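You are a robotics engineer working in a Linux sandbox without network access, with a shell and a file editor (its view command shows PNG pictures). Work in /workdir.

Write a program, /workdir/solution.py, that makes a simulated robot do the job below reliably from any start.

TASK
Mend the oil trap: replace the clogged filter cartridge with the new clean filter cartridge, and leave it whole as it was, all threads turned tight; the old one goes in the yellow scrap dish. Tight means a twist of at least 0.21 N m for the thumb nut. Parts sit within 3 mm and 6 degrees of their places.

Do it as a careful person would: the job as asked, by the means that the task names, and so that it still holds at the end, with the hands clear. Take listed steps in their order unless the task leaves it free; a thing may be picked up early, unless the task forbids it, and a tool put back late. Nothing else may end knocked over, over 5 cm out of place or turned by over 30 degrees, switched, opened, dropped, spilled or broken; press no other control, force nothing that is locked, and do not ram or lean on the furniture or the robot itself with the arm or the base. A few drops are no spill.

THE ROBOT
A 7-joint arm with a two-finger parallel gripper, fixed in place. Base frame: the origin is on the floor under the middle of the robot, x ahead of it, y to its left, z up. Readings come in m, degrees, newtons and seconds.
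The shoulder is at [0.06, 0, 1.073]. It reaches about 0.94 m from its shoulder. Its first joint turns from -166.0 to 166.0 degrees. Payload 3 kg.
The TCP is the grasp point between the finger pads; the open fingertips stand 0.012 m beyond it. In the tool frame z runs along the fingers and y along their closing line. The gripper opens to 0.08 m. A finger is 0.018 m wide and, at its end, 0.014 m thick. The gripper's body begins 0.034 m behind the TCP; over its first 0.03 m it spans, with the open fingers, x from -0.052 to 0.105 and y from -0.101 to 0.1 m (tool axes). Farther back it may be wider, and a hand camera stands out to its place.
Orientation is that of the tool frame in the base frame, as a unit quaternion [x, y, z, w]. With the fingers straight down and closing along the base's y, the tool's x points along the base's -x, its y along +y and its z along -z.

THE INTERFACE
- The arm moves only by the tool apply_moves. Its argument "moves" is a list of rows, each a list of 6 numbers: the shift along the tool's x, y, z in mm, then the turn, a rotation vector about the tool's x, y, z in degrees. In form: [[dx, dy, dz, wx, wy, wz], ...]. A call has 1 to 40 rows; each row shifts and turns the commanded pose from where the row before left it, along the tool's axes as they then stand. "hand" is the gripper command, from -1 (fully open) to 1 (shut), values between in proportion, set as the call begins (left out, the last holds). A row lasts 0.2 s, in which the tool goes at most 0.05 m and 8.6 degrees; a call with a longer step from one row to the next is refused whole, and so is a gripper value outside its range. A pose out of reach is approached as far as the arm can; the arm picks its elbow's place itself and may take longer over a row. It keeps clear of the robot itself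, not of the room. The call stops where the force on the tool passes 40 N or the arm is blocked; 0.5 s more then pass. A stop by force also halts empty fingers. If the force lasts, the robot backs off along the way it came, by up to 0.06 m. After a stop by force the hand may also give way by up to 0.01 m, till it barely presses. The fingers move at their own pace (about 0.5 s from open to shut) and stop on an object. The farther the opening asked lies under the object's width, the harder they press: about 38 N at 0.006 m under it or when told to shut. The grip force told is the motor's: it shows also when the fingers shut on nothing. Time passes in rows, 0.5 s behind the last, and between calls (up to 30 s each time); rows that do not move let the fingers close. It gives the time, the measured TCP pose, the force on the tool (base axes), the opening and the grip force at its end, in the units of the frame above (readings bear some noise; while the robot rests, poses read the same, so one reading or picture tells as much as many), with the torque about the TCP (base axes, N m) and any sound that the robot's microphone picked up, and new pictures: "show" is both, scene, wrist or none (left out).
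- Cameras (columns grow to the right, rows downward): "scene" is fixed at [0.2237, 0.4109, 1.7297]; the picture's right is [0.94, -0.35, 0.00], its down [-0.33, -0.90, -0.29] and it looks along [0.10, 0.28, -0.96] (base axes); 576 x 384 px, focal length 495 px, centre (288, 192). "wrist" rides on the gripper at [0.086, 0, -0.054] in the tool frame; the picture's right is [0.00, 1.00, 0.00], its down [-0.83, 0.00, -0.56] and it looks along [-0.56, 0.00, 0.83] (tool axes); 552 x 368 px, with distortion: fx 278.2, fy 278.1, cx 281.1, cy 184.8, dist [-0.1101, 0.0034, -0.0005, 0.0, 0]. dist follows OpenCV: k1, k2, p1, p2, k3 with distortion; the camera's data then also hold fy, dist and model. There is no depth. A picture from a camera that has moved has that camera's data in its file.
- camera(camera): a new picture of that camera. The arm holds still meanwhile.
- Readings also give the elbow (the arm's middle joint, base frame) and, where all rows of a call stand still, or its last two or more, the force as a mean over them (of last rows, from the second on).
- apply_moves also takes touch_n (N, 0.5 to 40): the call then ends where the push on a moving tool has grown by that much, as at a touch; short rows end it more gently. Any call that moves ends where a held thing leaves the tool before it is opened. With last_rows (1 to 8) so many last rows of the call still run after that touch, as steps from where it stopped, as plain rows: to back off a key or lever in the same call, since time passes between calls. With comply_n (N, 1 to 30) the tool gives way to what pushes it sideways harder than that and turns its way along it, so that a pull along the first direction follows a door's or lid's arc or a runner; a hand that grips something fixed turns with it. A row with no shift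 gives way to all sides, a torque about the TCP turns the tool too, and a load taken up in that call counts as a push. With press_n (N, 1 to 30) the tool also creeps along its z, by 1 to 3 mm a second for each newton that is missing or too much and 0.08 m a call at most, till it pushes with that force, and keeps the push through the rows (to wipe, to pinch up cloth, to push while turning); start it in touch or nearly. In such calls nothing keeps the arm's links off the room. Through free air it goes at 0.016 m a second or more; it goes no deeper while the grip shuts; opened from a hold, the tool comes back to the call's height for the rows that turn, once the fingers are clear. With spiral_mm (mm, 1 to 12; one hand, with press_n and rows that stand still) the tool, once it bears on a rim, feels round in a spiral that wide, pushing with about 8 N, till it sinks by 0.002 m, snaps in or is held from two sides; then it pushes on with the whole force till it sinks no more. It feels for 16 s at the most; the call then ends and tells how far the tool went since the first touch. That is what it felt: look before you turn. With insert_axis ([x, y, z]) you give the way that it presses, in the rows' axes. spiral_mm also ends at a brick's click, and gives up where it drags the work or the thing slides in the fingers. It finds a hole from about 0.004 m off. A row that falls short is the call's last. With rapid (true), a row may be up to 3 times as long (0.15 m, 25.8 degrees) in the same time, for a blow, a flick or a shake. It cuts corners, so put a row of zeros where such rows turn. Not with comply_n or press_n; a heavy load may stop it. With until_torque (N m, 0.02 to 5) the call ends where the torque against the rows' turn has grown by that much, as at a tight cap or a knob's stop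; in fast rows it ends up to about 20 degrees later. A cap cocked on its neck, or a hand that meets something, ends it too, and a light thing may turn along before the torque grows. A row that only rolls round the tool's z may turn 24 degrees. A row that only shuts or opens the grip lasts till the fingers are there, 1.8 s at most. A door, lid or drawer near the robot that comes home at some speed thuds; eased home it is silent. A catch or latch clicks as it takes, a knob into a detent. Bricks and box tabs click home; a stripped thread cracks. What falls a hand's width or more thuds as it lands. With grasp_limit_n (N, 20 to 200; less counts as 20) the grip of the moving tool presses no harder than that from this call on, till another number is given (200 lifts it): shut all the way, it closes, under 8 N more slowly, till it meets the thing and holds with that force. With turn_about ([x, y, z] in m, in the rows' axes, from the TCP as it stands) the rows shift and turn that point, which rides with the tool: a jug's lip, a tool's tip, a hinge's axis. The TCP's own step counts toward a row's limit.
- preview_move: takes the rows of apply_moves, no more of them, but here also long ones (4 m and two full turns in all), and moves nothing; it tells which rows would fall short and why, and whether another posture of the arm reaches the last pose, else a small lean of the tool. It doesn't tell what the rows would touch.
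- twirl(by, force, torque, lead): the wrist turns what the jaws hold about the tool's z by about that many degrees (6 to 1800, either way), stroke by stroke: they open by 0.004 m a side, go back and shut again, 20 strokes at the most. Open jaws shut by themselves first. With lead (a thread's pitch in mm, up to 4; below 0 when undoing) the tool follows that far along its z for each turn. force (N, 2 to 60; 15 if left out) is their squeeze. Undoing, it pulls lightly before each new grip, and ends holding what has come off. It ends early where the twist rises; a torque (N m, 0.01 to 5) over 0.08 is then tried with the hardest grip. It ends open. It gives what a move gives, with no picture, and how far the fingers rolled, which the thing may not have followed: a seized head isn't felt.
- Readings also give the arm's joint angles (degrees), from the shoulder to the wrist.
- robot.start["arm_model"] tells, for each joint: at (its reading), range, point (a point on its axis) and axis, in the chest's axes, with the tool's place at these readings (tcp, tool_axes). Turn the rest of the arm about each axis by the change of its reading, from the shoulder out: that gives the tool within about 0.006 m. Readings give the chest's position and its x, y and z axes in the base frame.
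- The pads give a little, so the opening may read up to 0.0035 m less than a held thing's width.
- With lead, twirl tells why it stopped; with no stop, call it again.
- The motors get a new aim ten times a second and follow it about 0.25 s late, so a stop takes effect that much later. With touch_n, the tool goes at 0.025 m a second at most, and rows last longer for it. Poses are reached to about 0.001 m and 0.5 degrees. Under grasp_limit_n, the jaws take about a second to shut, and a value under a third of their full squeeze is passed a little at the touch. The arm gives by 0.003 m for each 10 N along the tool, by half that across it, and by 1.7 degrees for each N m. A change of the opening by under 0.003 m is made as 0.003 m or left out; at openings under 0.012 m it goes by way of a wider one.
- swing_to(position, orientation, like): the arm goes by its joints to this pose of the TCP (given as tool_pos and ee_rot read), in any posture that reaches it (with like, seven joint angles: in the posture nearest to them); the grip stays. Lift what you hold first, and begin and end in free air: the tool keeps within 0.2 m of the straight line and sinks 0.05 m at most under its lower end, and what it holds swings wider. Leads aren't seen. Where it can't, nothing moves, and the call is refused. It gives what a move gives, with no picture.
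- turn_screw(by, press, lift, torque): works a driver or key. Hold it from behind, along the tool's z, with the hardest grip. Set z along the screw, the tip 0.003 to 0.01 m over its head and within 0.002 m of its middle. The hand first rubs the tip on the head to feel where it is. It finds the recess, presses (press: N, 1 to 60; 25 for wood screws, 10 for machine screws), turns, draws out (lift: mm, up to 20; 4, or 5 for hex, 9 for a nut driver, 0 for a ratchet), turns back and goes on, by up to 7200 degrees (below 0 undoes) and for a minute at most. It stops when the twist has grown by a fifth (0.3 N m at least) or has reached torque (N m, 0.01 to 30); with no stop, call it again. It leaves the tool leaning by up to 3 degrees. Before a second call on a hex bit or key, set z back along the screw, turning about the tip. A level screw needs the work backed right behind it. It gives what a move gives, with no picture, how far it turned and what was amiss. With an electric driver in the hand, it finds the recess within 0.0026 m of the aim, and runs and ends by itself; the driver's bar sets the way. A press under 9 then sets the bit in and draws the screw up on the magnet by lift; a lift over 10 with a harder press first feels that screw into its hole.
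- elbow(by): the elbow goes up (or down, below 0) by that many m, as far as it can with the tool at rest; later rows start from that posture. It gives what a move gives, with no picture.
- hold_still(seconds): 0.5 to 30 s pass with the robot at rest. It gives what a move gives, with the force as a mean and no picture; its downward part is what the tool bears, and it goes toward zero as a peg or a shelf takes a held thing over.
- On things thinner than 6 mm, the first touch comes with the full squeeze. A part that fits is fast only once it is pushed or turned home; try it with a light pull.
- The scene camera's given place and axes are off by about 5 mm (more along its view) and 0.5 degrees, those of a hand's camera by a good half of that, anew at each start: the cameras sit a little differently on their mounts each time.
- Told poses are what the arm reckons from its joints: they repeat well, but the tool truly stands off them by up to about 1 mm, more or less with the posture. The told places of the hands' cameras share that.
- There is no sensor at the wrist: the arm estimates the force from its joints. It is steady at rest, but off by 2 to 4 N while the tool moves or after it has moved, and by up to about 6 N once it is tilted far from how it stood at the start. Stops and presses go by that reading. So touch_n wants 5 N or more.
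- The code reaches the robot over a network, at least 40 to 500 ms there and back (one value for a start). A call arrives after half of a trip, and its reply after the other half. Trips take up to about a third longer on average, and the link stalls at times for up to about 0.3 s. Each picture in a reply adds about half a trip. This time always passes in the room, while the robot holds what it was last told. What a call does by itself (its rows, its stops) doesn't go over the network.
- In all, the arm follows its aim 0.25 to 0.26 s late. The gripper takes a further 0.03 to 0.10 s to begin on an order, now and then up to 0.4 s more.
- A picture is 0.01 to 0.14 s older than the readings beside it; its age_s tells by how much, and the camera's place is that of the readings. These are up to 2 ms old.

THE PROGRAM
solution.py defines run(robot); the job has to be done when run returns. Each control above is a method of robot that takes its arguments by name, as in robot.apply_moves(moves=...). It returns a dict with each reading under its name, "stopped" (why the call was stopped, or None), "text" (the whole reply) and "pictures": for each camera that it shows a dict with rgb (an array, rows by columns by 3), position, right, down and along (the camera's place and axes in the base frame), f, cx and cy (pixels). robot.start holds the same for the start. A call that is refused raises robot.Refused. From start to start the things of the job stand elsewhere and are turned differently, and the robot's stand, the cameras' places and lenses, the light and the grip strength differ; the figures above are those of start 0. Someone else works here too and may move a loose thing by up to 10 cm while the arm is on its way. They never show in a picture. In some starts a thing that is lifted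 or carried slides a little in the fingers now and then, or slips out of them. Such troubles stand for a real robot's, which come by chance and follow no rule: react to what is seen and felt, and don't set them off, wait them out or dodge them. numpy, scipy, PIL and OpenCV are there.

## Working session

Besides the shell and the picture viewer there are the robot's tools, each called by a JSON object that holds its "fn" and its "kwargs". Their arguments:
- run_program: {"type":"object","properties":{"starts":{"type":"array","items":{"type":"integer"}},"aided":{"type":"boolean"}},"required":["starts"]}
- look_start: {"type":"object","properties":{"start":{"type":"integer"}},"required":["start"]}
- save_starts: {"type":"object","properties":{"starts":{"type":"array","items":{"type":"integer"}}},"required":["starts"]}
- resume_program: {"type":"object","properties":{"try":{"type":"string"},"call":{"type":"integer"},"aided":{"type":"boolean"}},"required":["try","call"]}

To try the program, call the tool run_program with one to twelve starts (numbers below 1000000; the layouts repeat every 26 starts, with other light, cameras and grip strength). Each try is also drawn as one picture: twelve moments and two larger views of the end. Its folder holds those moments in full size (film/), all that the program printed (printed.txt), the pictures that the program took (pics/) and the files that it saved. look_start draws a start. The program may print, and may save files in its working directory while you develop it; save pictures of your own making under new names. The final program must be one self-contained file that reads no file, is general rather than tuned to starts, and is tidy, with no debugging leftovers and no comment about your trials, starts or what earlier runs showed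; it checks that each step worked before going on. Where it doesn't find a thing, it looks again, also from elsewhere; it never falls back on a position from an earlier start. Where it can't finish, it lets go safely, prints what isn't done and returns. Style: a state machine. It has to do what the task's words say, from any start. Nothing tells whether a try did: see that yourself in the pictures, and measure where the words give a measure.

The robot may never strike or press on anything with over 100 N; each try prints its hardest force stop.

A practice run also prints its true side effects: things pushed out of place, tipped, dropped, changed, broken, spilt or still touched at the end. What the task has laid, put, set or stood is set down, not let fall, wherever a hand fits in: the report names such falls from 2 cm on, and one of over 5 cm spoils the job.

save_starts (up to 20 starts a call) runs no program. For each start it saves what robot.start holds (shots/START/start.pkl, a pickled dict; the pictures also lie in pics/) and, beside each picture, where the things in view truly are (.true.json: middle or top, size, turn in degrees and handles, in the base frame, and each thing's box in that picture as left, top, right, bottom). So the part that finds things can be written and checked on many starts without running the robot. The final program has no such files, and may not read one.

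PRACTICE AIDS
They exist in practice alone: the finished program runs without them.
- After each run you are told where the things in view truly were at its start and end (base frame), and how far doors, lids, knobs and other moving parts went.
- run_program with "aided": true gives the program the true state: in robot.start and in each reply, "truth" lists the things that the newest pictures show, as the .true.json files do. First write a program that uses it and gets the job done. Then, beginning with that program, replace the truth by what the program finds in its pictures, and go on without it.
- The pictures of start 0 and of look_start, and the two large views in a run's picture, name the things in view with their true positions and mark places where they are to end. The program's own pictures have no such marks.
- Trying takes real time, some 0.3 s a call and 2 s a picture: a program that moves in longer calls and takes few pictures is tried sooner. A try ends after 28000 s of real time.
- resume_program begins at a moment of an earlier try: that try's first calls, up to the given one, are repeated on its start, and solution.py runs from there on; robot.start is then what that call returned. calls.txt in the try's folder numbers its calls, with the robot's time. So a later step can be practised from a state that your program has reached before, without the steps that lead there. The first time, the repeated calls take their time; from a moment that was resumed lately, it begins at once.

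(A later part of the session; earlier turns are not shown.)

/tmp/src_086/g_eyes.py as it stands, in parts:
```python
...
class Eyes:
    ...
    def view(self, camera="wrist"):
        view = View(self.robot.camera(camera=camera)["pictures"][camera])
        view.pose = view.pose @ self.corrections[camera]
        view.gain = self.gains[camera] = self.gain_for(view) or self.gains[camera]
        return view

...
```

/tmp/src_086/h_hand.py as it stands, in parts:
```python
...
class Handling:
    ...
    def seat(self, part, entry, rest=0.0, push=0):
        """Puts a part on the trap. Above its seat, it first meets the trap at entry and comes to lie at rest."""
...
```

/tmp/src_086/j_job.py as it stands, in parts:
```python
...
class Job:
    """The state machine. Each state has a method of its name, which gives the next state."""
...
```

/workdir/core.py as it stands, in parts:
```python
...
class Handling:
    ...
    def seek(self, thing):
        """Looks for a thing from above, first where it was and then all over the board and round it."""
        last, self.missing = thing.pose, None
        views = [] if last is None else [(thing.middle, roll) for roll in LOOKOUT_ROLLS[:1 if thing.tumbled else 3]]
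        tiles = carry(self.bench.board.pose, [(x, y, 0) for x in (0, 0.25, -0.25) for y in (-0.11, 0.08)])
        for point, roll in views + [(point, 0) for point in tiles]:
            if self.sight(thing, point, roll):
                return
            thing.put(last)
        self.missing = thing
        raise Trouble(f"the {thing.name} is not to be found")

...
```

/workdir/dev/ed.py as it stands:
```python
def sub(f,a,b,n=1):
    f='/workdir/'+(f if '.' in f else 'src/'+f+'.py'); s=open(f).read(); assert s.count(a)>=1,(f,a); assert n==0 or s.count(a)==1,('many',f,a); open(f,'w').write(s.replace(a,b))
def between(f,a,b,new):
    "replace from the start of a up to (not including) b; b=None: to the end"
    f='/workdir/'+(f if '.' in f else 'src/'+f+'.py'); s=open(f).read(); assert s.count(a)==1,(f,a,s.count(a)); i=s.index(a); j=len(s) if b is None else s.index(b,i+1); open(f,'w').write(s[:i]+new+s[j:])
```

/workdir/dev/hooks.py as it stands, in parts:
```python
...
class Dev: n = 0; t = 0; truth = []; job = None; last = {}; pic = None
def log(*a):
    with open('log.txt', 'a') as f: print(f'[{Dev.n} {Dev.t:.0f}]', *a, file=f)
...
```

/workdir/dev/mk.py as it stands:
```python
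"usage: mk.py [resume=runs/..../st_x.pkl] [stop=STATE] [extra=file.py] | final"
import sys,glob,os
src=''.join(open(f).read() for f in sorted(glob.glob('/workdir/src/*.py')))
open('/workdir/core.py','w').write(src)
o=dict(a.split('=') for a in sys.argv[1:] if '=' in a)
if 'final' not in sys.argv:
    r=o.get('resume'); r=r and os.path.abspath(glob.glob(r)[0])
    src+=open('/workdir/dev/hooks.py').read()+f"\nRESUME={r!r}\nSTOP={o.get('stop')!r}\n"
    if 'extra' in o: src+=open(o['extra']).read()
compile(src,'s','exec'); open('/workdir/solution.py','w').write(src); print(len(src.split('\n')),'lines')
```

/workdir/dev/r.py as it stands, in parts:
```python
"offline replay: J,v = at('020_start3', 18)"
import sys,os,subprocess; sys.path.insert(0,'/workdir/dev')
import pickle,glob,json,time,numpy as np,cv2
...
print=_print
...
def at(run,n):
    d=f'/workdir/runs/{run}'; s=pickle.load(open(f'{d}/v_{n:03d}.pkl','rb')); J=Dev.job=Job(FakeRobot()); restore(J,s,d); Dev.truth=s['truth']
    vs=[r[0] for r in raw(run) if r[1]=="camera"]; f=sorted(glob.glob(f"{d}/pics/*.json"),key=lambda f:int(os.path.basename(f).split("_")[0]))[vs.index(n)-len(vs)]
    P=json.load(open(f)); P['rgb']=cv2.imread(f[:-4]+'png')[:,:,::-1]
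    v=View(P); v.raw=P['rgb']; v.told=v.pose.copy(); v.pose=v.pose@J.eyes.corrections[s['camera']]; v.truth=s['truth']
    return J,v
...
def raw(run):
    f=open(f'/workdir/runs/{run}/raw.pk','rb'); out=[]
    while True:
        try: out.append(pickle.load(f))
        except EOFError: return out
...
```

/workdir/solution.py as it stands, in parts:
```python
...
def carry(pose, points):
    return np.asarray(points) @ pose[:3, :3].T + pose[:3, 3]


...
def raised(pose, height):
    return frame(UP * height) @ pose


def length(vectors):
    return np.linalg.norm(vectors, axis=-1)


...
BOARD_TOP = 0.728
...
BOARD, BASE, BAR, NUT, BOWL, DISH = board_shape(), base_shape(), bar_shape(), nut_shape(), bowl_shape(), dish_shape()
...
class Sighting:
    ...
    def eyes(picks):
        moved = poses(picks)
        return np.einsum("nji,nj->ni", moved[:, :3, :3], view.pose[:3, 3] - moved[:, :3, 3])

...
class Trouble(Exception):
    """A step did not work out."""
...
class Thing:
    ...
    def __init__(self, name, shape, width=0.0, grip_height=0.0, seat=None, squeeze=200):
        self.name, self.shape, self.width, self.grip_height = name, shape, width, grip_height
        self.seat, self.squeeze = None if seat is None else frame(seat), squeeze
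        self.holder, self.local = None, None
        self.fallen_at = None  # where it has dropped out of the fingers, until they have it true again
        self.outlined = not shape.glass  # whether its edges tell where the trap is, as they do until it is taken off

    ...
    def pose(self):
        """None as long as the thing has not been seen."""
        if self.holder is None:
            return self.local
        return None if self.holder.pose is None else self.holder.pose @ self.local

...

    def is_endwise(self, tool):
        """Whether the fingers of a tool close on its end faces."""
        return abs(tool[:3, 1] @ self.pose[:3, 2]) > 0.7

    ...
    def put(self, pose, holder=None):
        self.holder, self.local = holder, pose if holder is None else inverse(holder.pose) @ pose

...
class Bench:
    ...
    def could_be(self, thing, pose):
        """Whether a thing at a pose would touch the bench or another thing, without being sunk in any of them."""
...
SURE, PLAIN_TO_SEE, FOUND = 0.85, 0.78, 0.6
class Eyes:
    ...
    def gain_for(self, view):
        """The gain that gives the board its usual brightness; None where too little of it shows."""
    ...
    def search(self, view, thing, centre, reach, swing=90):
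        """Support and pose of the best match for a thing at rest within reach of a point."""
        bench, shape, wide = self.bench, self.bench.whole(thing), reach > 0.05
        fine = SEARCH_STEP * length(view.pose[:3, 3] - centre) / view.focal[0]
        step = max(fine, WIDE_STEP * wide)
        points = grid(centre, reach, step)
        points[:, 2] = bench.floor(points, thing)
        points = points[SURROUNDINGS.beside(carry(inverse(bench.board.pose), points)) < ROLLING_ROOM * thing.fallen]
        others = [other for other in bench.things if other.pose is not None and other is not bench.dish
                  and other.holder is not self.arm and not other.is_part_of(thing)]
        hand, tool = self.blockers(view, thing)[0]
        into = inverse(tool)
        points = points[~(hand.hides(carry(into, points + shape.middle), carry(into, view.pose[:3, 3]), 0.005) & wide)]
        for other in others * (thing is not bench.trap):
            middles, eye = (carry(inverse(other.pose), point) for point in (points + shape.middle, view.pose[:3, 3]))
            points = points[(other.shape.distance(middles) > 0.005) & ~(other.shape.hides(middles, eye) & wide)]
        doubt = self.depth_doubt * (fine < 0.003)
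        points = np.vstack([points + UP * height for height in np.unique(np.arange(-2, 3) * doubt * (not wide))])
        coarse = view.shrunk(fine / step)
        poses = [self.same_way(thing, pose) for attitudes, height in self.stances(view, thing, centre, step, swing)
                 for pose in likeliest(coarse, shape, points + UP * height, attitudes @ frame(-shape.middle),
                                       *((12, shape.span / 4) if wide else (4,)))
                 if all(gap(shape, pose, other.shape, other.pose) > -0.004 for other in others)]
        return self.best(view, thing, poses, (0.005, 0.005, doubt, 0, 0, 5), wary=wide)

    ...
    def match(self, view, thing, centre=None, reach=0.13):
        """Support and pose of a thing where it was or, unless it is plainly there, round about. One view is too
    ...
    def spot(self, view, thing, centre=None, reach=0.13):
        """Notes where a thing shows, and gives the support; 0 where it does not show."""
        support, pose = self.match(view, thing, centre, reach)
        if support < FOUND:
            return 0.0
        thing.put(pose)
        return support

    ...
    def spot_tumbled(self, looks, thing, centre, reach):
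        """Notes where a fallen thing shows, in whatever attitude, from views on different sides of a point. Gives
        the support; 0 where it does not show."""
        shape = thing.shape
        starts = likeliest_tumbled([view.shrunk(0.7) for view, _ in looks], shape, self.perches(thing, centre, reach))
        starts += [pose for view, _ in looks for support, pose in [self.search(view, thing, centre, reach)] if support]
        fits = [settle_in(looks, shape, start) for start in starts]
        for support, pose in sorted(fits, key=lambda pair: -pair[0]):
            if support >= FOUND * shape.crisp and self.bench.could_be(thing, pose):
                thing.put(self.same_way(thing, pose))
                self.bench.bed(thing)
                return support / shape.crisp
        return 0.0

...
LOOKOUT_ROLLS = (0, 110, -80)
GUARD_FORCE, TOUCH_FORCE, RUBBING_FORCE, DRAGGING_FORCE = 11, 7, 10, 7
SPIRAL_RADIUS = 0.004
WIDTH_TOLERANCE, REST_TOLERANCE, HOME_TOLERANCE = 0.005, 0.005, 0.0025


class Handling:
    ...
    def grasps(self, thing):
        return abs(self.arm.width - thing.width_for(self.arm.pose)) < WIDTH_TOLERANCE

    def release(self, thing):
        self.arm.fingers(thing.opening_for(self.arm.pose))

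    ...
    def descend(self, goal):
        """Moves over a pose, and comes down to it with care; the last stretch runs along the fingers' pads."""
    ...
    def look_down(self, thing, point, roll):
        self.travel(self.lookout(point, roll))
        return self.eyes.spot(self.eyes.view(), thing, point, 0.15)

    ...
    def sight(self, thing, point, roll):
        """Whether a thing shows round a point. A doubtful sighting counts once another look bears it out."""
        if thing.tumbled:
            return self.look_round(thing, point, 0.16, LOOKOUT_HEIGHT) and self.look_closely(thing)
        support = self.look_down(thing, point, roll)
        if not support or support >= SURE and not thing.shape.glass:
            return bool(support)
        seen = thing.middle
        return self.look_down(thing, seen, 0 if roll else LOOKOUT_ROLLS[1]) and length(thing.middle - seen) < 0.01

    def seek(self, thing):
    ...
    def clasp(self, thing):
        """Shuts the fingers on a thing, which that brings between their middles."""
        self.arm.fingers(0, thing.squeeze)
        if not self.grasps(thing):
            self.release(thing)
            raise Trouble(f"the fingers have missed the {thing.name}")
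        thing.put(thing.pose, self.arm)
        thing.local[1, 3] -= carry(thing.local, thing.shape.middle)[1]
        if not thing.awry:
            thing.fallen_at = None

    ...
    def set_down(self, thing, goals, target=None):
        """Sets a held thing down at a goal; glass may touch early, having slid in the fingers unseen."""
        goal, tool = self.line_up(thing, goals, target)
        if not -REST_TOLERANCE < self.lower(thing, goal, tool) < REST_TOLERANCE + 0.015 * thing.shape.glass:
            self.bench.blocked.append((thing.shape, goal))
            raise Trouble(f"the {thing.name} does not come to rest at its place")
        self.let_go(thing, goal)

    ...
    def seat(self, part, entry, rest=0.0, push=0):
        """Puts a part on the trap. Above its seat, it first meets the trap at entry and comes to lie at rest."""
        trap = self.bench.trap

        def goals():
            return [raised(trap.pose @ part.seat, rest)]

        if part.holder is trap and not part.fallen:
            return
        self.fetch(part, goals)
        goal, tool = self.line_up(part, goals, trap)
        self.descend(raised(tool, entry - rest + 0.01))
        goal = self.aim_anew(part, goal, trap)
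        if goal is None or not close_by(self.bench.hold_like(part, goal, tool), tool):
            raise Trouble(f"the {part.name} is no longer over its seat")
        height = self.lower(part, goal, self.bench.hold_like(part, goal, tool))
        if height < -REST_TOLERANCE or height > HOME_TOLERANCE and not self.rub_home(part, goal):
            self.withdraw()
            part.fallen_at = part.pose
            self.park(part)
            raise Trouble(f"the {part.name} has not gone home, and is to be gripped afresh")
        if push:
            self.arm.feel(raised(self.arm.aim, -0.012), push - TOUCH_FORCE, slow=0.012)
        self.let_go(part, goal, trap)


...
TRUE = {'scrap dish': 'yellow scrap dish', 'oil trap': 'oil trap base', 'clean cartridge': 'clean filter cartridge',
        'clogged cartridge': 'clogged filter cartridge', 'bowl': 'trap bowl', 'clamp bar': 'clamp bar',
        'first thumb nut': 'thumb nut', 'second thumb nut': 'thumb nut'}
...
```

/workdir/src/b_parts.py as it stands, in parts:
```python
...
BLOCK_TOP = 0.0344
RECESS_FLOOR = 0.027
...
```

```bash
cd /workdir && grep -h missed runs/0{57,64,75,79}*/printed.txt; python3 - <<'E'
import sys; sys.path.insert(0,'dev')
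from ed import *
sub('f_bench',"""        self.outlined = not shape.glass  # whether""","""        self.misses = []  # where it was seen, but the fingers have shut on nothing
        self.outlined = not shape.glass  # whether""")
sub('f_bench',"""    def is_endwise(self, tool):""","""    def is_ruled_out(self, pose):
        \"\"\"Whether the fingers have shut on nothing more than once where it would be at a pose.\"\"\"
        return sum(length(carry(pose, self.shape.middle) - miss) < self.shape.half_width for miss in self.misses) > 1

    def is_endwise(self, tool):""")
sub('g_eyes',"""        support, pose = self.match(view, thing, centre, reach)
        if support < FOUND:
""","""        support, pose = self.match(view, thing, centre, reach)
        if support < FOUND or thing.is_ruled_out(pose):
""")
sub('g_eyes',"""            if support >= FOUND * shape.crisp and self.bench.could_be(thing, pose):
""","""            if support >= FOUND * shape.crisp and self.bench.could_be(thing, pose) and not thing.is_ruled_out(pose):
""")
sub('g_eyes',"""        others = [other for other in bench.things if other.pose is not None and other is not bench.dish
""","""        nesting = [bench.dish, *bench.nuts * (thing is bench.bowl)]
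        others = [other for other in bench.things if other.pose is not None and other not in nesting
""")
sub('h_hand',"""        if not self.grasps(thing):
            self.release(thing)
            raise Trouble(f"the fingers have missed the {thing.name}")
        thing.put(thing.pose, self.arm)
""","""        if not self.grasps(thing):
            thing.misses += [thing.middle] * (self.arm.width < WIDTH_TOLERANCE)
            self.release(thing)
            raise Trouble(f"the fingers have missed the {thing.name}")
        thing.misses = []
        thing.put(thing.pose, self.arm)
""")
sub('h_hand',"""        seen = thing.middle
        return self.look_down(thing, seen, 0 if roll else LOOKOUT_ROLLS[1]) and length(thing.middle - seen) < 0.01
""","""        for other_roll in (other for other in LOOKOUT_ROLLS if other != roll):
            seen = thing.middle
            if not self.look_down(thing, seen, other_roll):
                break
            if length(thing.middle - seen) < 0.01:
                return True
        return False
""")
sub('h_hand',"""SPIRAL_RADIUS = 0.004
""","""SPIRAL_RADIUS = 0.004
GLASS_SLIDE = 0.02  # by which glass may have slid down in the fingers unseen
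""")
sub('h_hand',"""        \"\"\"Sets a held thing down at a goal; glass may touch early, having slid in the fingers unseen.\"\"\"
""","""        \"\"\"Sets a held thing down at the first of the goals that it can be brought to.\"\"\"
""")
sub('h_hand',"REST_TOLERANCE + 0.015 * thing.shape.glass","REST_TOLERANCE + GLASS_SLIDE * thing.shape.glass")
sub('h_hand',"self.descend(raised(tool, entry - rest + 0.01))","self.descend(raised(tool, entry - rest + (GLASS_SLIDE if part.shape.glass else 0.01)))")
E
python3 dev/mk.py final && awk 'length>120' solution.py; cat > /tmp/v.py <<'E'
import sys; sys.path.insert(0,"/workdir/dev")
from r import *
for run,n in [('073_start419',n) for n in (217,219,221,223,225,227)]+[('086_start356',n) for n in (167,169,171,173,175,177,179,182,184)]:
    J,v=at(run,n)
    v.gain=J.eyes.gain_for(v) or 1.0
    b=J.bench.bowl; b.put(b.fallen_at)
    c=J.arm.pose[:3,3]-J.arm.pose[:3,0]*0.09
    s,p=J.eyes.match(v,b,np.r_[c[:2],BOARD_TOP],0.15)
    t=[t for t in v.truth if t['name']=='trap bowl']
    print(run,n,round(s,2),None if p is None or not t else (carry(p,BOWL.middle)-t[0]['centre'])*1e3)
E
python3 /tmp/v.py
```

```text
Trying to fit the clean cartridge: the fingers have missed the clean cartridge.
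Trying to screw on the thumb nuts: the fingers have missed the second thumb nut.
Trying to fit the bowl: the fingers have missed the bowl.
Trying to stand the clean cartridge within reach: the fingers have missed the clean cartridge.
Trying to fit the bowl: the fingers have missed the bowl.
2347 lines
073_start419 217 1.3 [ 0.07 -1.25 -0.  ]
073_start419 219 1.37 [-0.2 -0.1 -0. ]
073_start419 221 1.31 [ 3.1  -2.99 -4.  ]
073_start419 223 0.15 [-61.15 -20.28  -4.  ]
073_start419 225 0.17 [-134.68   -0.39   -4.  ]
073_start419 227 1.13 [-0.27  1.93 -0.  ]
086_start356 167 0.52 [265.4  72.1   8. ]
086_start356 169 0.46 [30.39 21.86  4.  ]
086_start356 171 0.48 [173.06 150.35  12.  ]
086_start356 173 1.65 [-1.93  2.59  0.  ]
086_start356 175 0.62 [120.73  80.79   8.  ]
086_start356 177 0.49 [167.31 128.15  12.  ]
086_start356 179 0.42 [169.08 133.71  12.  ]
086_start356 182 0.03 [469.79 124.86   8.  ]
086_start356 184 0.38 [169.19 116.4    8.  ]
```

```bash
cd /workdir && python3 - <<'E'
import sys; sys.path.insert(0,'dev')
from ed import *
sub('h_hand',"""        last, self.missing = thing.pose, None
        views = [] if last is None else [(thing.middle, roll) for roll in LOOKOUT_ROLLS[:1 if thing.tumbled else 3]]
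        tiles = carry(self.bench.board.pose, [(x, y, 0) for x in (0, 0.25, -0.25) for y in (-0.11, 0.08)])
        for point, roll in views + [(point, 0) for point in tiles]:
""","""        last, self.missing = thing.pose, None
        views = [(carry(self.bench.board.pose, (x, y, 0)), 0) for x in (0, 0.25, -0.25) for y in (-0.11, 0.08)]
        if last is not None:
            views += [(thing.middle, roll) for roll in LOOKOUT_ROLLS[:1 if thing.tumbled else 3]]
            views.sort(key=lambda view: length(view[0] - thing.middle))
        for point, roll in views:
""")
E
ls runs/073_start419/st_* runs/086_start356/st_16*; sed -n 161,165p runs/086_start356/calls.txt | cut -c1-150; python3 dev/mk.py resume=runs/086_start356/st_163_RECOVER.pkl
```

```text
runs/073_start419/st_000_SURVEY.pkl
runs/073_start419/st_002_CALIBRATE.pkl
runs/073_start419/st_011_BRING_TRAP_NEAR.pkl
runs/073_start419/st_011_READY_CARTRIDGE.pkl
runs/073_start419/st_011_UNDO_NUTS.pkl
runs/073_start419/st_115_LIFT_BAR.pkl
runs/073_start419/st_129_LIFT_BOWL.pkl
runs/073_start419/st_143_SCRAP_CLOGGED.pkl
runs/073_start419/st_157_FIT_CLEAN.pkl
runs/073_start419/st_175_GATHER.pkl
runs/073_start419/st_188_FIT_BOWL.pkl
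runs/073_start419/st_211_RECOVER.pkl
runs/073_start419/st_212_TURN_BOWL.pkl
runs/073_start419/st_213_RECOVER.pkl
runs/073_start419/st_236_RECOVER.pkl
runs/073_start419/st_260_RECOVER.pkl
runs/073_start419/st_284_GIVE_UP.pkl
runs/086_start356/st_163_RECOVER.pkl
161 329.4 s camera
162 330.3 s apply_moves
163 331.8 s apply_moves
164 332.8 s apply_moves
165 333.6 s apply_moves
2472 lines
```

{"fn": "resume_program", "kwargs": {"try": "086_start356", "call": 163, "aided": true}}

```text
start 356: the program ran to its end; ended at 1009 s after 335 calls; force stops 0; side effects: none; picture: runs/087_start356/film.png
truly, at the start (base frame, m): oil trap base middle [0.241, 0.7, 0.787], turned -29.0 degrees; clean filter cartridge middle [0.485, 0.679, 0.753], turned -95.0 degrees; trap bowl middle [0.241, 0.7, 0.788], turned -29.0 degrees; clamp bar middle [0.241, 0.7, 0.827], turned -29.0 degrees; thumb nut middle [0.192, 0.728, 0.84], turned -29.0 degrees; thumb nut middle [0.29, 0.673, 0.84], turned -29.0 degrees; clogged filter cartridge middle [0.241, 0.7, 0.78], turned -29.0 degrees; yellow scrap dish top [0.069, 0.846, 0.732], turned -2.0 degrees
truly, at the end (base frame, m): oil trap base middle [0.241, 0.699, 0.787], turned -30.0 degrees; clean filter cartridge middle [0.241, 0.699, 0.78], turned -88.0 degrees; trap bowl middle [0.24, 0.699, 0.788], turned -113.0 degrees; clamp bar middle [0.24, 0.699, 0.827], turned -30.0 degrees; thumb nut middle [0.192, 0.727, 0.84], turned 161.0 degrees; thumb nut middle [0.289, 0.671, 0.84], turned -87.0 degrees; clogged filter cartridge middle [0.069, 0.823, 0.757], turned 115.0 degrees; yellow scrap dish top [0.069, 0.846, 0.732], turned -2.0 degrees; parts board middle [0.256, 0.76, 0.727], turned -2.0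 degrees; scrap dish middle [0.069, 0.846, 0.74], turned -2.0 degrees
Trying to fit the bowl: something is in the way of the hand.
The oil trap is mended, and the clogged cartridge is in the scrap dish.
calls 498 sim 1009s real 758s cpu 51s
```

```bash
cd /workdir && W=150 dev/lg 087_start356 163 345 | grep -i "bowl\|=====" | grep -v "see_held\|let_go"; tail -3 runs/073_start419/log.txt | cut -c1-200; W=170 dev/lg 073_start419 188 215
```

```text
[163 0] ===== RECOVER
[164 333] !! TRUE bowl at rest [-170.7 -129.5 -12. 90. ] [-0.097, 0.58, 0.749] 90 -83.0
[167 336] spot bowl 0.80 [0.38, 0.48, 0.8] err [283.2 62.2 8. ] tilt 90.0/90
[168 341] !! TRUE bowl at rest [-283.2 -62.2 -8. 0. ] [-0.097, 0.58, 0.749] 90 -83.0
[169 341] spot bowl 0.00 [0.14, 0.28, 0.5] err [283.2 62.2 8. ] tilt 90.0/90
[170 345] !! TRUE bowl at rest [-170.7 -129.5 -12. 90. ] [-0.097, 0.58, 0.749] 90 -83.0
[171 345] spot bowl 0.00 [0.44, 0.24, 0.4] err [170.7 129.5 12. ] tilt 0.0/90
[173 353] spot bowl 0.00 [0.11, 0.16, 0.52] err [170.7 129.5 12. ] tilt 0.0/90
[175 358] spot bowl 1.65 [0.12, 0.17, 1.65] err [-2. 3.3 -0. ] tilt 90.0/90
[176 364] !! TRUE bowl at rest [ 2. -3.3 0. -0. ] [-0.097, 0.58, 0.749] 90 -83.0
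[177 364] spot bowl 2.04 [2.04] err [-2.6 0. -0. ] tilt 90.0/90
[177 364] seek bowl err [-2.6 0. -0. ] tilt 90.0/90
[178 366] ===== LIFT_BOWL
[181 368] spot bowl 1.98 [1.98] err [-3.6 0.2 -0. ] tilt 90.0/90
[184 377] clasp bowl w 0.0566 err [-3.6 -0.3 -0. ] tilt 90.0/90 tool-err [-3.6 -0.1 0. ] local [48.4 -0. 3.4]
[185 386] !! TRUE bowl in hand [4. 0.4 0.6 0.1] [0.088, 0.709, 0.897] 90 -90.0
[188 394] lower bowl above 0.1 err [-3. 0.1 -0. ] tilt 89.9/90 tool-err [-3. -0.1 0. ] local [48.4 -0. 3.4]
[189 395] !! TRUE bowl in hand [ 3. 4.1 -0. 0.1] [0.087, 0.705, 0.757] 90 -90.0
[190 397] !! TRUE bowl at rest [ 3. -2.1 0.2 0. ] [0.087, 0.707, 0.757] 90 -90.0
[191 397] spot bowl 1.23 [1.23] err [-3.1 0.1 -0.2] tilt 90.0/90
[191 397] ===== SCRAP_CLOGGED
[205 428] ===== FIT_CLEAN
[223 460] ===== GATHER
[223 460] ===== FIT_BOWL
[226 466] spot bowl 1.57 [1.57] err [-2.7 0.3 -0.2] tilt 90.0/90
[229 475] clasp bowl w 0.0562 err [-3.7 0.4 0.8] tilt 90.0/90 tool-err [ 2.9 0.3 -2.4] local [-42.6 0.2 24.6]
[230 484] !! TRUE bowl in hand [ -2.8 0.1 2.3 174.4] [0.073, 0.699, 0.896] 177 138.0
[231 484] !! TRUE bowl in hand [ -3.5 0. 2.3 178.7] [0.074, 0.699, 0.897] 179 144.0
[234 492] lower bowl above 3.6 err [-1.1 -0.5 3.6] tilt 0.2/179 tool-err [ 2.6 0.3 -2.7] local [-42.6 0.2 24.6]
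[236 496] !! TRUE bowl at rest [ 1. 1.9 0. 180. ] [0.075, 0.701, 0.761] 180 144.0
[237 496] spot bowl 1.61 [1.61] err [-0.1 0.5 0. ] tilt 0.0/180
[240 502] spot bowl 1.46 [1.46] err [-0.8 0.6 0. ] tilt 0.0/180
[243 510] clasp bowl w 0.057 err [-0.9 0.5 0. ] tilt 0.0/180 tool-err [-1. 0.3 -0. ] local [-0.6 -0.1 48.4]
[244 513] !! TRUE bowl in hand [ 0.5 -0.6 -0.1 179.7] [0.242, 0.7, 0.901] 180 120.0
[247 518] PRINT Trying to fit the bowl: something is in the way of the hand.
[247 518] ===== RECOVER
[248 521] ===== FIT_BOWL
[253 535] lower bowl above -0.2 err [-1.3 0.4 -0.2] tilt 179.7/180 tool-err [-1.2 0.7 0.2] local [ -0.4 0.1 -17.6]
[256 538] spot bowl 1.32 [1.32] err [-0.6 -0.1 0. ] tilt 180.0/180
[259 545] spot bowl 1.72 [1.72] err [-0.6 0.3 -0. ] tilt 180.0/180
[262 554] clasp bowl w 0.0566 err [0.3 0.7 0. ] tilt 180.0/180 tool-err [ 0.2 -0.6 0.4] local [13.5 -0.1 -7.3]
[266 578] lower bowl above -0.7 err [ 0.4 0.2 -0. ] tilt 90.2/90 tool-err [-0.4 -0.2 0.2] local [13.5 -0.1 -7.3]
[269 581] spot bowl 1.34 [1.34] err [0.4 0.7 0.8] tilt 90.0/90
[272 588] spot bowl 1.49 [1.49] err [1.6 1.8 0.8] tilt 90.0/90
[275 596] clasp bowl w 0.0562 err [1.8 1.7 0.8] tilt 90.0/90 tool-err [ 1.8 0.2 -1.8] local [-43.1 0.1 24.9]
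[276 601] !! TRUE bowl in hand [-1.8 0.2 1.6 -0.2] [0.074, 0.7, 0.899] 0 -88.0
[279 609] lower bowl above 2.5 err [-0.7 -0.3 2.5] tilt 0.2/1 tool-err [ 1.9 -0.3 -1.8] local [-43.1 0.1 24.9]
[282 612] spot bowl 1.18 [1.18] err [-0.4 0.8 0. ]
[285 619] spot bowl 1.40 [1.4] err [-0.4 1. -0. ]
[288 627] clasp bowl w 0.0566 err [-0.5 0.8 0. ] tool-err [-0.9 -0.2 -0. ] local [-0.4 -0.1 49.3]
[295 640] lower bowl above 0.0 err [-0.7 0.7 0. ] tilt 0.1/0 tool-err [-0.9 0.4 -0. ] local [-0.4 -0.1 49.3]
[298 642] see_seated bowl True [1.29] err [-0.3 0.1 0. ]
[298 642] ===== FIT_BAR
[315 672] ===== FIT_NUTS
[286 621]   . apply 2 [ 0.  0. -1.  0.  0.  0.] {'touch_n': 22} -> [ 173.9  723.3 1010.5] F [-3.1, -1.5, -1.5] w 0.0768 []
[286 621] PRINT Not done: fit the bowl; fit the clamp bar; screw on the thumb nuts; tighten the thumb nuts; put the trap back; check the work.
[286 621] PRINT calls 286 sim 621s real 753s cpu 94s
[188 390] spot bowl 1.90 [1.9] err [ 3.7 -1.1 -0.2] tilt 90.0/90
[188 390] let_go bowl err [ 3.7 -1.1 -0.2] tilt 90.0/90
[188 390] PRINT LAID OVER
[188 390] ===== FIT_BOWL
[189 392] !! TRUE bowl at rest [-3.7 1.1 0.2 0. ] [0.46, 0.617, 0.757] 90 60.0
[191 397] spot bowl 1.25 [1.25] err [ 2.4 -0.7 -0.2] tilt 90.0/90
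[194 406] clasp bowl w 0.0563 err [ 2.4 -0.7 0.8] tilt 90.0/90 tool-err [ 1.8 -0.6 -1.8] local [-42. -0.1 24.7]
[195 415] !! TRUE bowl in hand [ -1.6 -0.3 2.2 179.8] [0.447, 0.515, 0.899] 180 -25.0
[196 415] see_held bowl None [] err [0.3 0.1 1.4] tilt 0.2/180 tool-err [ 1.2 0.1 -0.9] local [-42. -0.1 24.7]
[198 423] lower bowl above 2.2 err [0.6 0. 2.2] tilt 0.3/180 tool-err [ 1.7 0.1 -1.6] local [-42. -0.1 24.7]
[201 426] spot bowl 1.54 [1.54] err [-0.3 -0.3 0. ] tilt 0.0/180
[201 426] let_go bowl err [-0.3 -0.3 0. ] tilt 0.0/180
[204 433] spot bowl 1.73 [1.73] err [-0.3 -0.1 0. ] tilt 0.0/180
[207 441] clasp bowl w 0.0579 err [-0.5 0.9 -0. ] tilt 0.0/180 tool-err [-0.9 0.4 0. ] local [ 0.3 0. 49.1]
[208 445] !! TRUE bowl in hand [ 0.2 -0.5 0.5 179.5] [0.286, 0.557, 0.9] 180 19.0
[209 445] see_held bowl None [] err [0.5 0.7 0.5] tilt 0.5/180 tool-err [ 0. -0.9 -0.5] local [ 0.3 0. 49.1]
[209 445] spot oil trap 1.24 [1.24] err [-0.6 0.5 -0.5] dyaw 0.4
[211 450] PRINT Trying to fit the bowl: something is in the way of the hand.
[211 450] ===== RECOVER
[212 453] ===== TURN_BOWL
[213 456] !! TRUE bowl in hand [ 83.4 -95.2 137.2 8.7] [0.576, 0.508, 0.765] 9 -176.0
[213 456] PRINT Trying to fit the bowl: the arm did not get where it was sent (stopped in row 5: the held thing left the tool; the commanded pose is now the measured one)
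[213 456] ===== RECOVER
[214 456] !! TRUE bowl at rest [127. -12.4 0. 0. ] [0.576, 0.502, 0.761] 0 -175.0
```

View /workdir/runs/087_start356/film.png

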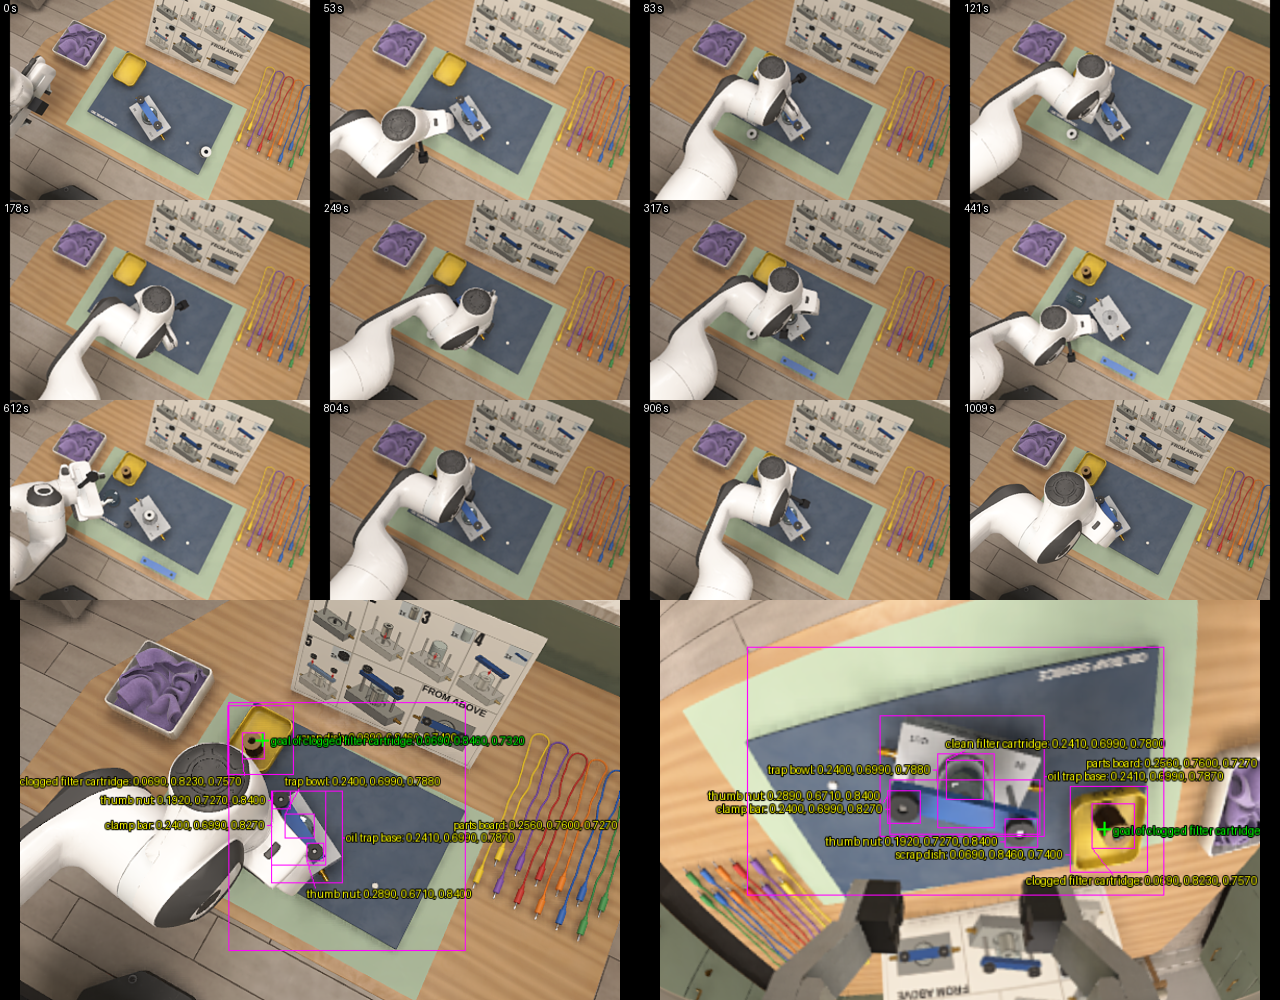

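```bash
cd /workdir; cat dev/mk.py dev/flip.py; cat > /tmp/ex312.py <<'E'

_lift=Job.lift_bowl
def _try(self):
    if not Dev.last.get('seated'):
        self.handling.seat(self.bench.bowl, entry=BLOCK_TOP - RECESS_FLOOR)
        Dev.last['seated']=1; print('SEATED')
    return _lift(self)
Job.lift_bowl=_try
E
python3 dev/mk.py resume=runs/086_start312/st_179_RECOVER.pkl stop=SCRAP_CLOGGED extra=/tmp/ex312.py
```

```text
"usage: mk.py [resume=runs/..../st_x.pkl] [stop=STATE] [extra=file.py] | final"
import sys,glob,os
src=''.join(open(f).read() for f in sorted(glob.glob('/workdir/src/*.py')))
open('/workdir/core.py','w').write(src)
o=dict(a.split('=') for a in sys.argv[1:] if '=' in a)
if 'final' not in sys.argv:
    r=o.get('resume'); r=r and os.path.abspath(glob.glob(r)[0])
    src+=open('/workdir/dev/hooks.py').read()+f"\nRESUME={r!r}\nSTOP={o.get('stop')!r}\n"
    if 'extra' in o: src+=open(o['extra']).read()
compile(src,'s','exec'); open('/workdir/solution.py','w').write(src); print(len(src.split('\n')),'lines')

# practice only: takes the bowl for upside down, so that the program stands it on its head before it is fitted
_gather=Job.gather
def gather(s):
    r=_gather(s); s.bench.bowl.put(BOWL.flipped(s.bench.bowl.pose)); print('FLIP'); return r
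Job.gather=gather
2480 lines
```

{"fn": "resume_program", "kwargs": {"try": "086_start312", "call": 179, "aided": true}}

```text
start 312: the program ran to its end; ended at 492 s after 58 calls; force stops 0; side effects: none; picture: runs/088_start312/film.png
truly, at the start (base frame, m): oil trap base middle [0.326, 0.672, 0.787], turned 18.0 degrees; clean filter cartridge middle [0.593, 0.614, 0.739], turned 86.0 degrees; trap bowl middle [0.326, 0.672, 0.788], turned 18.0 degrees; clamp bar middle [0.326, 0.672, 0.827], turned 18.0 degrees; thumb nut middle [0.273, 0.654, 0.84], turned 18.0 degrees; thumb nut middle [0.379, 0.689, 0.84], turned 18.0 degrees; clogged filter cartridge middle [0.326, 0.672, 0.78], turned 18.0 degrees; yellow scrap dish top [0.12, 0.785, 0.732], turned 0.0 degrees
truly, at the end (base frame, m): oil trap base middle [0.327, 0.671, 0.787], turned 18.0 degrees; clean filter cartridge middle [0.169, 0.655, 0.753], turned -123.0 degrees; trap bowl middle [0.13, 0.594, 0.761], turned -5.0 degrees; clamp bar middle [0.399, 0.574, 0.734], turned 180.0 degrees; thumb nut middle [0.09, 0.655, 0.735], turned -84.0 degrees; thumb nut middle [0.529, 0.584, 0.735], turned -120.0 degrees; clogged filter cartridge middle [0.327, 0.671, 0.78], turned 18.0 degrees; yellow scrap dish top [0.12, 0.785, 0.732], turned 0.0 degrees; scrap dish middle [0.12, 0.785, 0.74], turned 0.0 degrees; parts board middle [0.31, 0.705, 0.727], turned 0.0 degrees; purple face towel middle [-0.126, 0.8, 0.743], its own corners [[-0.204, 0.728, 0.728], [-0.047, 0.722, 0.739], [-0.055, 0.864, 0.753], [-0.182, 0.816, 0.763]], 29% lying open; white towel dish middle [-0.125, 0.8, 0.74], turned 0.0 degrees
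Trying to take off the bowl: the bowl has not gone home, and is to be gripped afresh.
SEATED
calls 237 sim 492s real 134s cpu 6s
```

```bash
cd /workdir && W=150 dev/lg 088_start312 179 240 | grep -v "see_held\|let_go"; python3 dev/twirls2.py 086 087 22 | tail -32
```

```text
[179 0] ===== RECOVER
[180 392] !! TRUE bowl in hand [ 0.2 0.4 20.7 -0.2] [0.129, 0.594, 0.881] 0 31.0
[180 392] ===== LIFT_BOWL
[182 395] spot oil trap 1.03 [1.03] err [ 0.6 0.2 -0.5] dyaw -0.1
[185 400] spot oil trap 1.16 [1.16] err [ 0.6 0.3 -0.5] dyaw -0.1
[187 403] lower bowl above 20.6 err [ 0.5 0.3 20.6] tilt 0.2/0 tool-err [ -0.7 -0.3 -20.6] local [ 0.4 0.1 48.6]
[203 433] lower bowl above 20.0 err [ 0.8 0.2 20. ] tilt 0.2/0 tool-err [ -0.7 -0.7 -20. ] local [ 0.4 0.1 48.6]
[206 436] spot bowl 1.06 [1.06] err [ 0.5 0.7 -0. ]
[206 436] PRINT Trying to take off the bowl: the bowl has not gone home, and is to be gripped afresh.
[206 436] ===== RECOVER
[207 438] ===== LIFT_BOWL
[210 440] spot bowl 1.29 [1.29] err [-0. 0.2 -0. ]
[213 449] clasp bowl w 0.0565 err [-0.4 0.1 0. ] tool-err [-0.2 0.3 -0. ] local [-0.7 -0. 49. ]
[215 452] spot oil trap 1.15 [1.15] err [-0.1 0.5 -0.5] dyaw -0.1
[218 458] spot oil trap 1.17 [1.17] err [-0.4 0.3 -0.5] dyaw -0.1
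[220 462] lower bowl above 0.2 err [0.5 0.3 0.2] tilt 0.3/0 tool-err [-0.5 -0.2 -0.2] local [-0.7 -0. 49. ]
[223 465] spot oil trap 1.17 [1.17] err [-0.5 0.6 -0.5] dyaw -0.1
[223 465] see_seated bowl True [1.35] err [0.5 0.6 0. ]
[223 465] PRINT SEATED
[226 467] spot oil trap 1.17 [1.17] err [-0.2 0.5 -0.5] dyaw -0.1
[229 474] clasp bowl w 0.0565 err [ 0.5 0.7 -0. ] tool-err [-0.9 0. 0. ] local [-0.1 0. 49.6]
[234 489] lower bowl above 0.0 err [-0. 0.6 -0. ] tilt 0.1/0 tool-err [-0.6 0.2 0. ] local [-0.1 0. 49.6]
[237 492] spot bowl 1.16 [1.16] err [0.8 0.9 0. ]
[237 492] PRINT calls 237 sim 492s real 134s cpu 6s
086/366 380 G35 0.3 25 dt 15.8 n-43 t0 [0.833, 0.848] 0.84 ['fingers rolled: 42.0', 'strokes: 2', 'stopped: the twist at ']
086/366 393 G35 0.5 25 dt 17.0 n0 t0 [0.833, 0.848] 0.84 ['fingers rolled: 180.0', 'strokes: 3']
086/366 406 G35 0.5 25 dt 11.4 n-9 t-1 [0.833, 0.848] 0.84 ['fingers rolled: 180.0', 'strokes: 2']
086/368 387 G36 0.3 25 dt 12.6 n-26 t0 [0.833, 0.848] 0.84 ['fingers rolled: 11.0', 'strokes: 2', 'stopped: the twist at ']
086/368 400 G36 0.3 25 dt 15.7 n-32 t0 [0.833, 0.848] 0.84 ['fingers rolled: 56.0', 'strokes: 2', 'stopped: the twist at ']
086/368 413 G36 0.5 25 dt 11.5 n-1 t0 [0.833, 0.848] 0.84 ['fingers rolled: 180.0', 'strokes: 2']
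086/368 426 G36 0.5 25 dt 10.5 n-8 t-3 [0.833, 0.848] 0.84 ['fingers rolled: 180.0', 'strokes: 2']
086/401 384 G35 0.3 25 dt 15.0 n-65 t0 [0.833, 0.848] 0.84 ['fingers rolled: 64.0', 'strokes: 3', 'stopped: the twist at ']
086/401 397 G35 0.3 25 dt 17.6 n-96 t-1 [0.833, 0.848] 0.84 ['fingers rolled: 101.0', 'strokes: 3', 'stopped: the twist at ']
086/401 410 G35 0.5 25 dt 9.8 n-1 t-1 [0.833, 0.848] 0.84 ['fingers rolled: 180.0', 'strokes: 2']
086/401 424 G35 0.5 25 dt 10.3 n-6 t-1 [0.833, 0.848] 0.84 ['fingers rolled: 180.0', 'strokes: 2']
086/505 366 G41 0.3 25 dt 14.9 n-101 t0 [0.833, 0.848] 0.84 ['fingers rolled: 87.0', 'strokes: 3', 'stopped: the twist at ']
086/505 379 G41 0.3 25 dt 17.9 n-71 t0 [0.833, 0.848] 0.84 ['fingers rolled: 94.0', 'strokes: 3', 'stopped: the twist at ']
086/505 392 G41 0.5 25 dt 16.6 n0 t-1 [0.833, 0.848] 0.84 ['fingers rolled: 180.0', 'strokes: 3']
086/505 405 G41 0.5 25 dt 10.6 n-1 t0 [0.833, 0.848] 0.84 ['fingers rolled: 180.0', 'strokes: 2']
086/516 379 G36 0.3 25 dt 17.3 n-109 t0 [0.833, 0.848] 0.84 ['fingers rolled: 115.0', 'strokes: 3', 'stopped: the twist at ']
086/516 392 G36 0.3 25 dt 13.2 n0 t0 [0.833, 0.848] 0.84 ['fingers rolled: 22.0', 'strokes: 2', 'stopped: the twist at ']
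086/516 405 G36 0.5 25 dt 9.9 n-16 t-1 [0.833, 0.848] 0.84 ['fingers rolled: 180.0', 'strokes: 2']
086/516 418 G36 0.5 25 dt 11.6 n-1 t0 [0.833, 0.848] 0.84 ['fingers rolled: 180.0', 'strokes: 2']
086/527 404 G44 0.3 25 dt 8.8 n-70 t0 [0.833, 0.848] 0.84 ['fingers rolled: 180.0', 'strokes: 2']
086/527 417 G44 0.3 25 dt 12.8 n-1 t0 [0.833, 0.848] 0.84 ['fingers rolled: 17.0', 'strokes: 2', 'stopped: the twist at ']
086/527 430 G44 0.3 25 dt 17.2 n-67 t0 [0.833, 0.848] 0.84 ['fingers rolled: 101.0', 'strokes: 3', 'stopped: the twist at ']
086/527 443 G44 0.5 25 dt 20.7 n0 t0 [0.833, 0.848] 0.84 ['fingers rolled: 180.0', 'strokes: 4']
086/527 456 G44 0.5 25 dt 12.1 n-6 t0 [0.833, 0.848] 0.84 ['fingers rolled: 1.0', 'strokes: 2', 'stopped: the twist at ']
086/531 365 G41 0.3 25 dt 16.9 n-76 t0 [0.833, 0.848] 0.84 ['fingers rolled: 115.0', 'strokes: 3', 'stopped: the twist at ']
086/531 378 G41 0.3 25 dt 18.8 n-104 t0 [0.833, 0.848] 0.84 ['fingers rolled: 101.0', 'strokes: 3', 'stopped: the twist at ']
086/531 391 G41 0.5 25 dt 16.1 n0 t0 [0.833, 0.848] 0.84 ['fingers rolled: 62.0', 'strokes: 2', 'stopped: the twist at ']
086/531 404 G41 0.5 25 dt 27.0 n-12 t0 [0.833, 0.848] 0.84 ['fingers rolled: 138.0', 'strokes: 4', 'stopped: the twist at ']
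087/356 449 G38 0.3 25 dt 16.4 n-97 t0 [0.833, 0.848] 0.84 ['fingers rolled: 101.0', 'strokes: 3', 'stopped: the twist at ']
087/356 462 G38 0.3 25 dt 18.8 n-89 t0 [0.833, 0.848] 0.84 ['fingers rolled: 125.0', 'strokes: 3', 'stopped: the twist at ']
087/356 475 G38 0.5 25 dt 11.3 n-1 t0 [0.833, 0.848] 0.84 ['fingers rolled: 180.0', 'strokes: 2']
087/356 488 G38 0.5 25 dt 11.2 n-3 t-1 [0.833, 0.848] 0.84 ['fingers rolled: 180.0', 'strokes: 2']
```

```bash
cd /workdir; cat > dev/moved.py <<'E'
"how far the trap ends from its start, and in which calls it moved"
import sys; sys.path.insert(0,"/workdir/dev")
from r import *
for d in sorted(glob.glob('/workdir/runs/*')):
    run=os.path.basename(d)
    if run[:3] not in sys.argv[1:] or not os.path.exists(d+'/raw.pk'): continue
    if 'is mended' not in open(d+'/printed.txt').read(): continue
    end=int([l for l in open(d+'/log.txt') if 'is mended' in l][0][1:].split()[0])
    T=[(n,name,np.r_[np.array(t['centre'][:2])*1e3,t['yaw']]) for n,name,kw,o in raw(run) for t in o.get('truth',[]) if t['name']=='oil trap base' and n<=end]
    raw.cache_clear()
    j=[(b[0],b[1][:5],(b[2]-a[2]).round().astype(int).tolist()) for a,b in zip(T,T[1:]) if np.abs(b[2]-a[2]).max()>2.5]
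    print(run,(T[-1][2]-T[0][2]).round(),j[:6])
E
python3 dev/moved.py 063 070 084 086
```

```text
063_start360 [ 1.  0. -1.] []
063_start361 [ 1. -1. -3.] []
063_start362 [ 1. -2.  0.] []
063_start363 [2. 1. 0.] []
063_start364 [ 0.  1. -1.] []
063_start365 [ 0.  0. -2.] []
063_start366 [ 0. -2. -2.] []
063_start367 [ 0. -1. -1.] []
063_start369 [1. 1. 0.] [(18, 'apply', [-29, -9, -8]), (419, 'apply', [30, 11, 9])]
063_start370 [ 2. -2. -1.] []
063_start371 [ 2. -2. -1.] []
070_start24 [ 0. -1. -1.] []
070_start300 [ 0. -1.  0.] [(20, 'apply', [-19, -30, -24]), (432, 'apply', [21, 30, 27])]
070_start307 [ 0. -1. -1.] []
070_start314 [ 4.  1. -3.] []
070_start33 [ 0. -2. -3.] []
070_start331 [ 6. -3. -1.] [(111, 'apply', [3, -1, 1])]
070_start368 [0. 0. 0.] [(32, 'apply', [-30, -70, 0]), (373, 'apply', [15, -21, -27]), (433, 'apply', [13, 91, 29])]
070_start387 [ 2. -2. -4.] []
070_start388 [-1. -4.  0.] []
070_start393 [ 0. -2. -2.] []
070_start403 [-1. -2. -4.] [(409, 'twirl', [-1, -2, -3])]
084_start524 [1. 1. 0.] [(37, 'apply', [-30, -70, 0]), (446, 'apply', [29, 71, 3])]
084_start525 [1. 0. 0.] [(20, 'apply', [-29, -10, -8]), (413, 'apply', [29, 12, 9])]
084_start526 [ 1. -2. -2.] []
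084_start527 [-1.  1. -1.] []
084_start528 [-2. -1. -1.] []
084_start529 [-1.  0.  0.] [(19, 'apply', [-40, 0, -16]), (427, 'apply', [41, 2, 19])]
084_start530 [-1. -1. -1.] [(19, 'apply', [-10, -31, -24]), (418, 'apply', [8, 33, 27])]
084_start532 [-1. -2. -3.] []
084_start533 [ 0.  0. -3.] []
084_start534 [ 1. -1.  0.] [(18, 'apply', [-19, -30, -24]), (432, 'apply', [23, 28, 29])]
084_start535 [-1. -3. -3.] [(391, 'twirl', [0, -2, -3])]
086_start314 [ 2.  0. -2.] []
086_start331 [ 7. -5.  1.] []
086_start360 [-1.  1. -2.] []
086_start366 [ 1.  2. -2.] []
086_start368 [0. 0. 0.] [(36, 'apply', [-30, -70, 0]), (426, 'twirl', [0, -2, -3]), (435, 'apply', [29, 70, 3])]
086_start401 [ 1.  0. -3.] []
086_start505 [ 1.  1. -2.] []
086_start516 [-2.  2. -2.] []
086_start527 [-1.  2. -1.] []
086_start531 [ 0. -1. -1.] []
```

```bash
cd /workdir; cp -r src /tmp/src_089; python3 dev/mk.py; df -h /workdir | tail -1
```

```text
2472 lines
/dev/vda        252G  8.3G   73G  11% /
```

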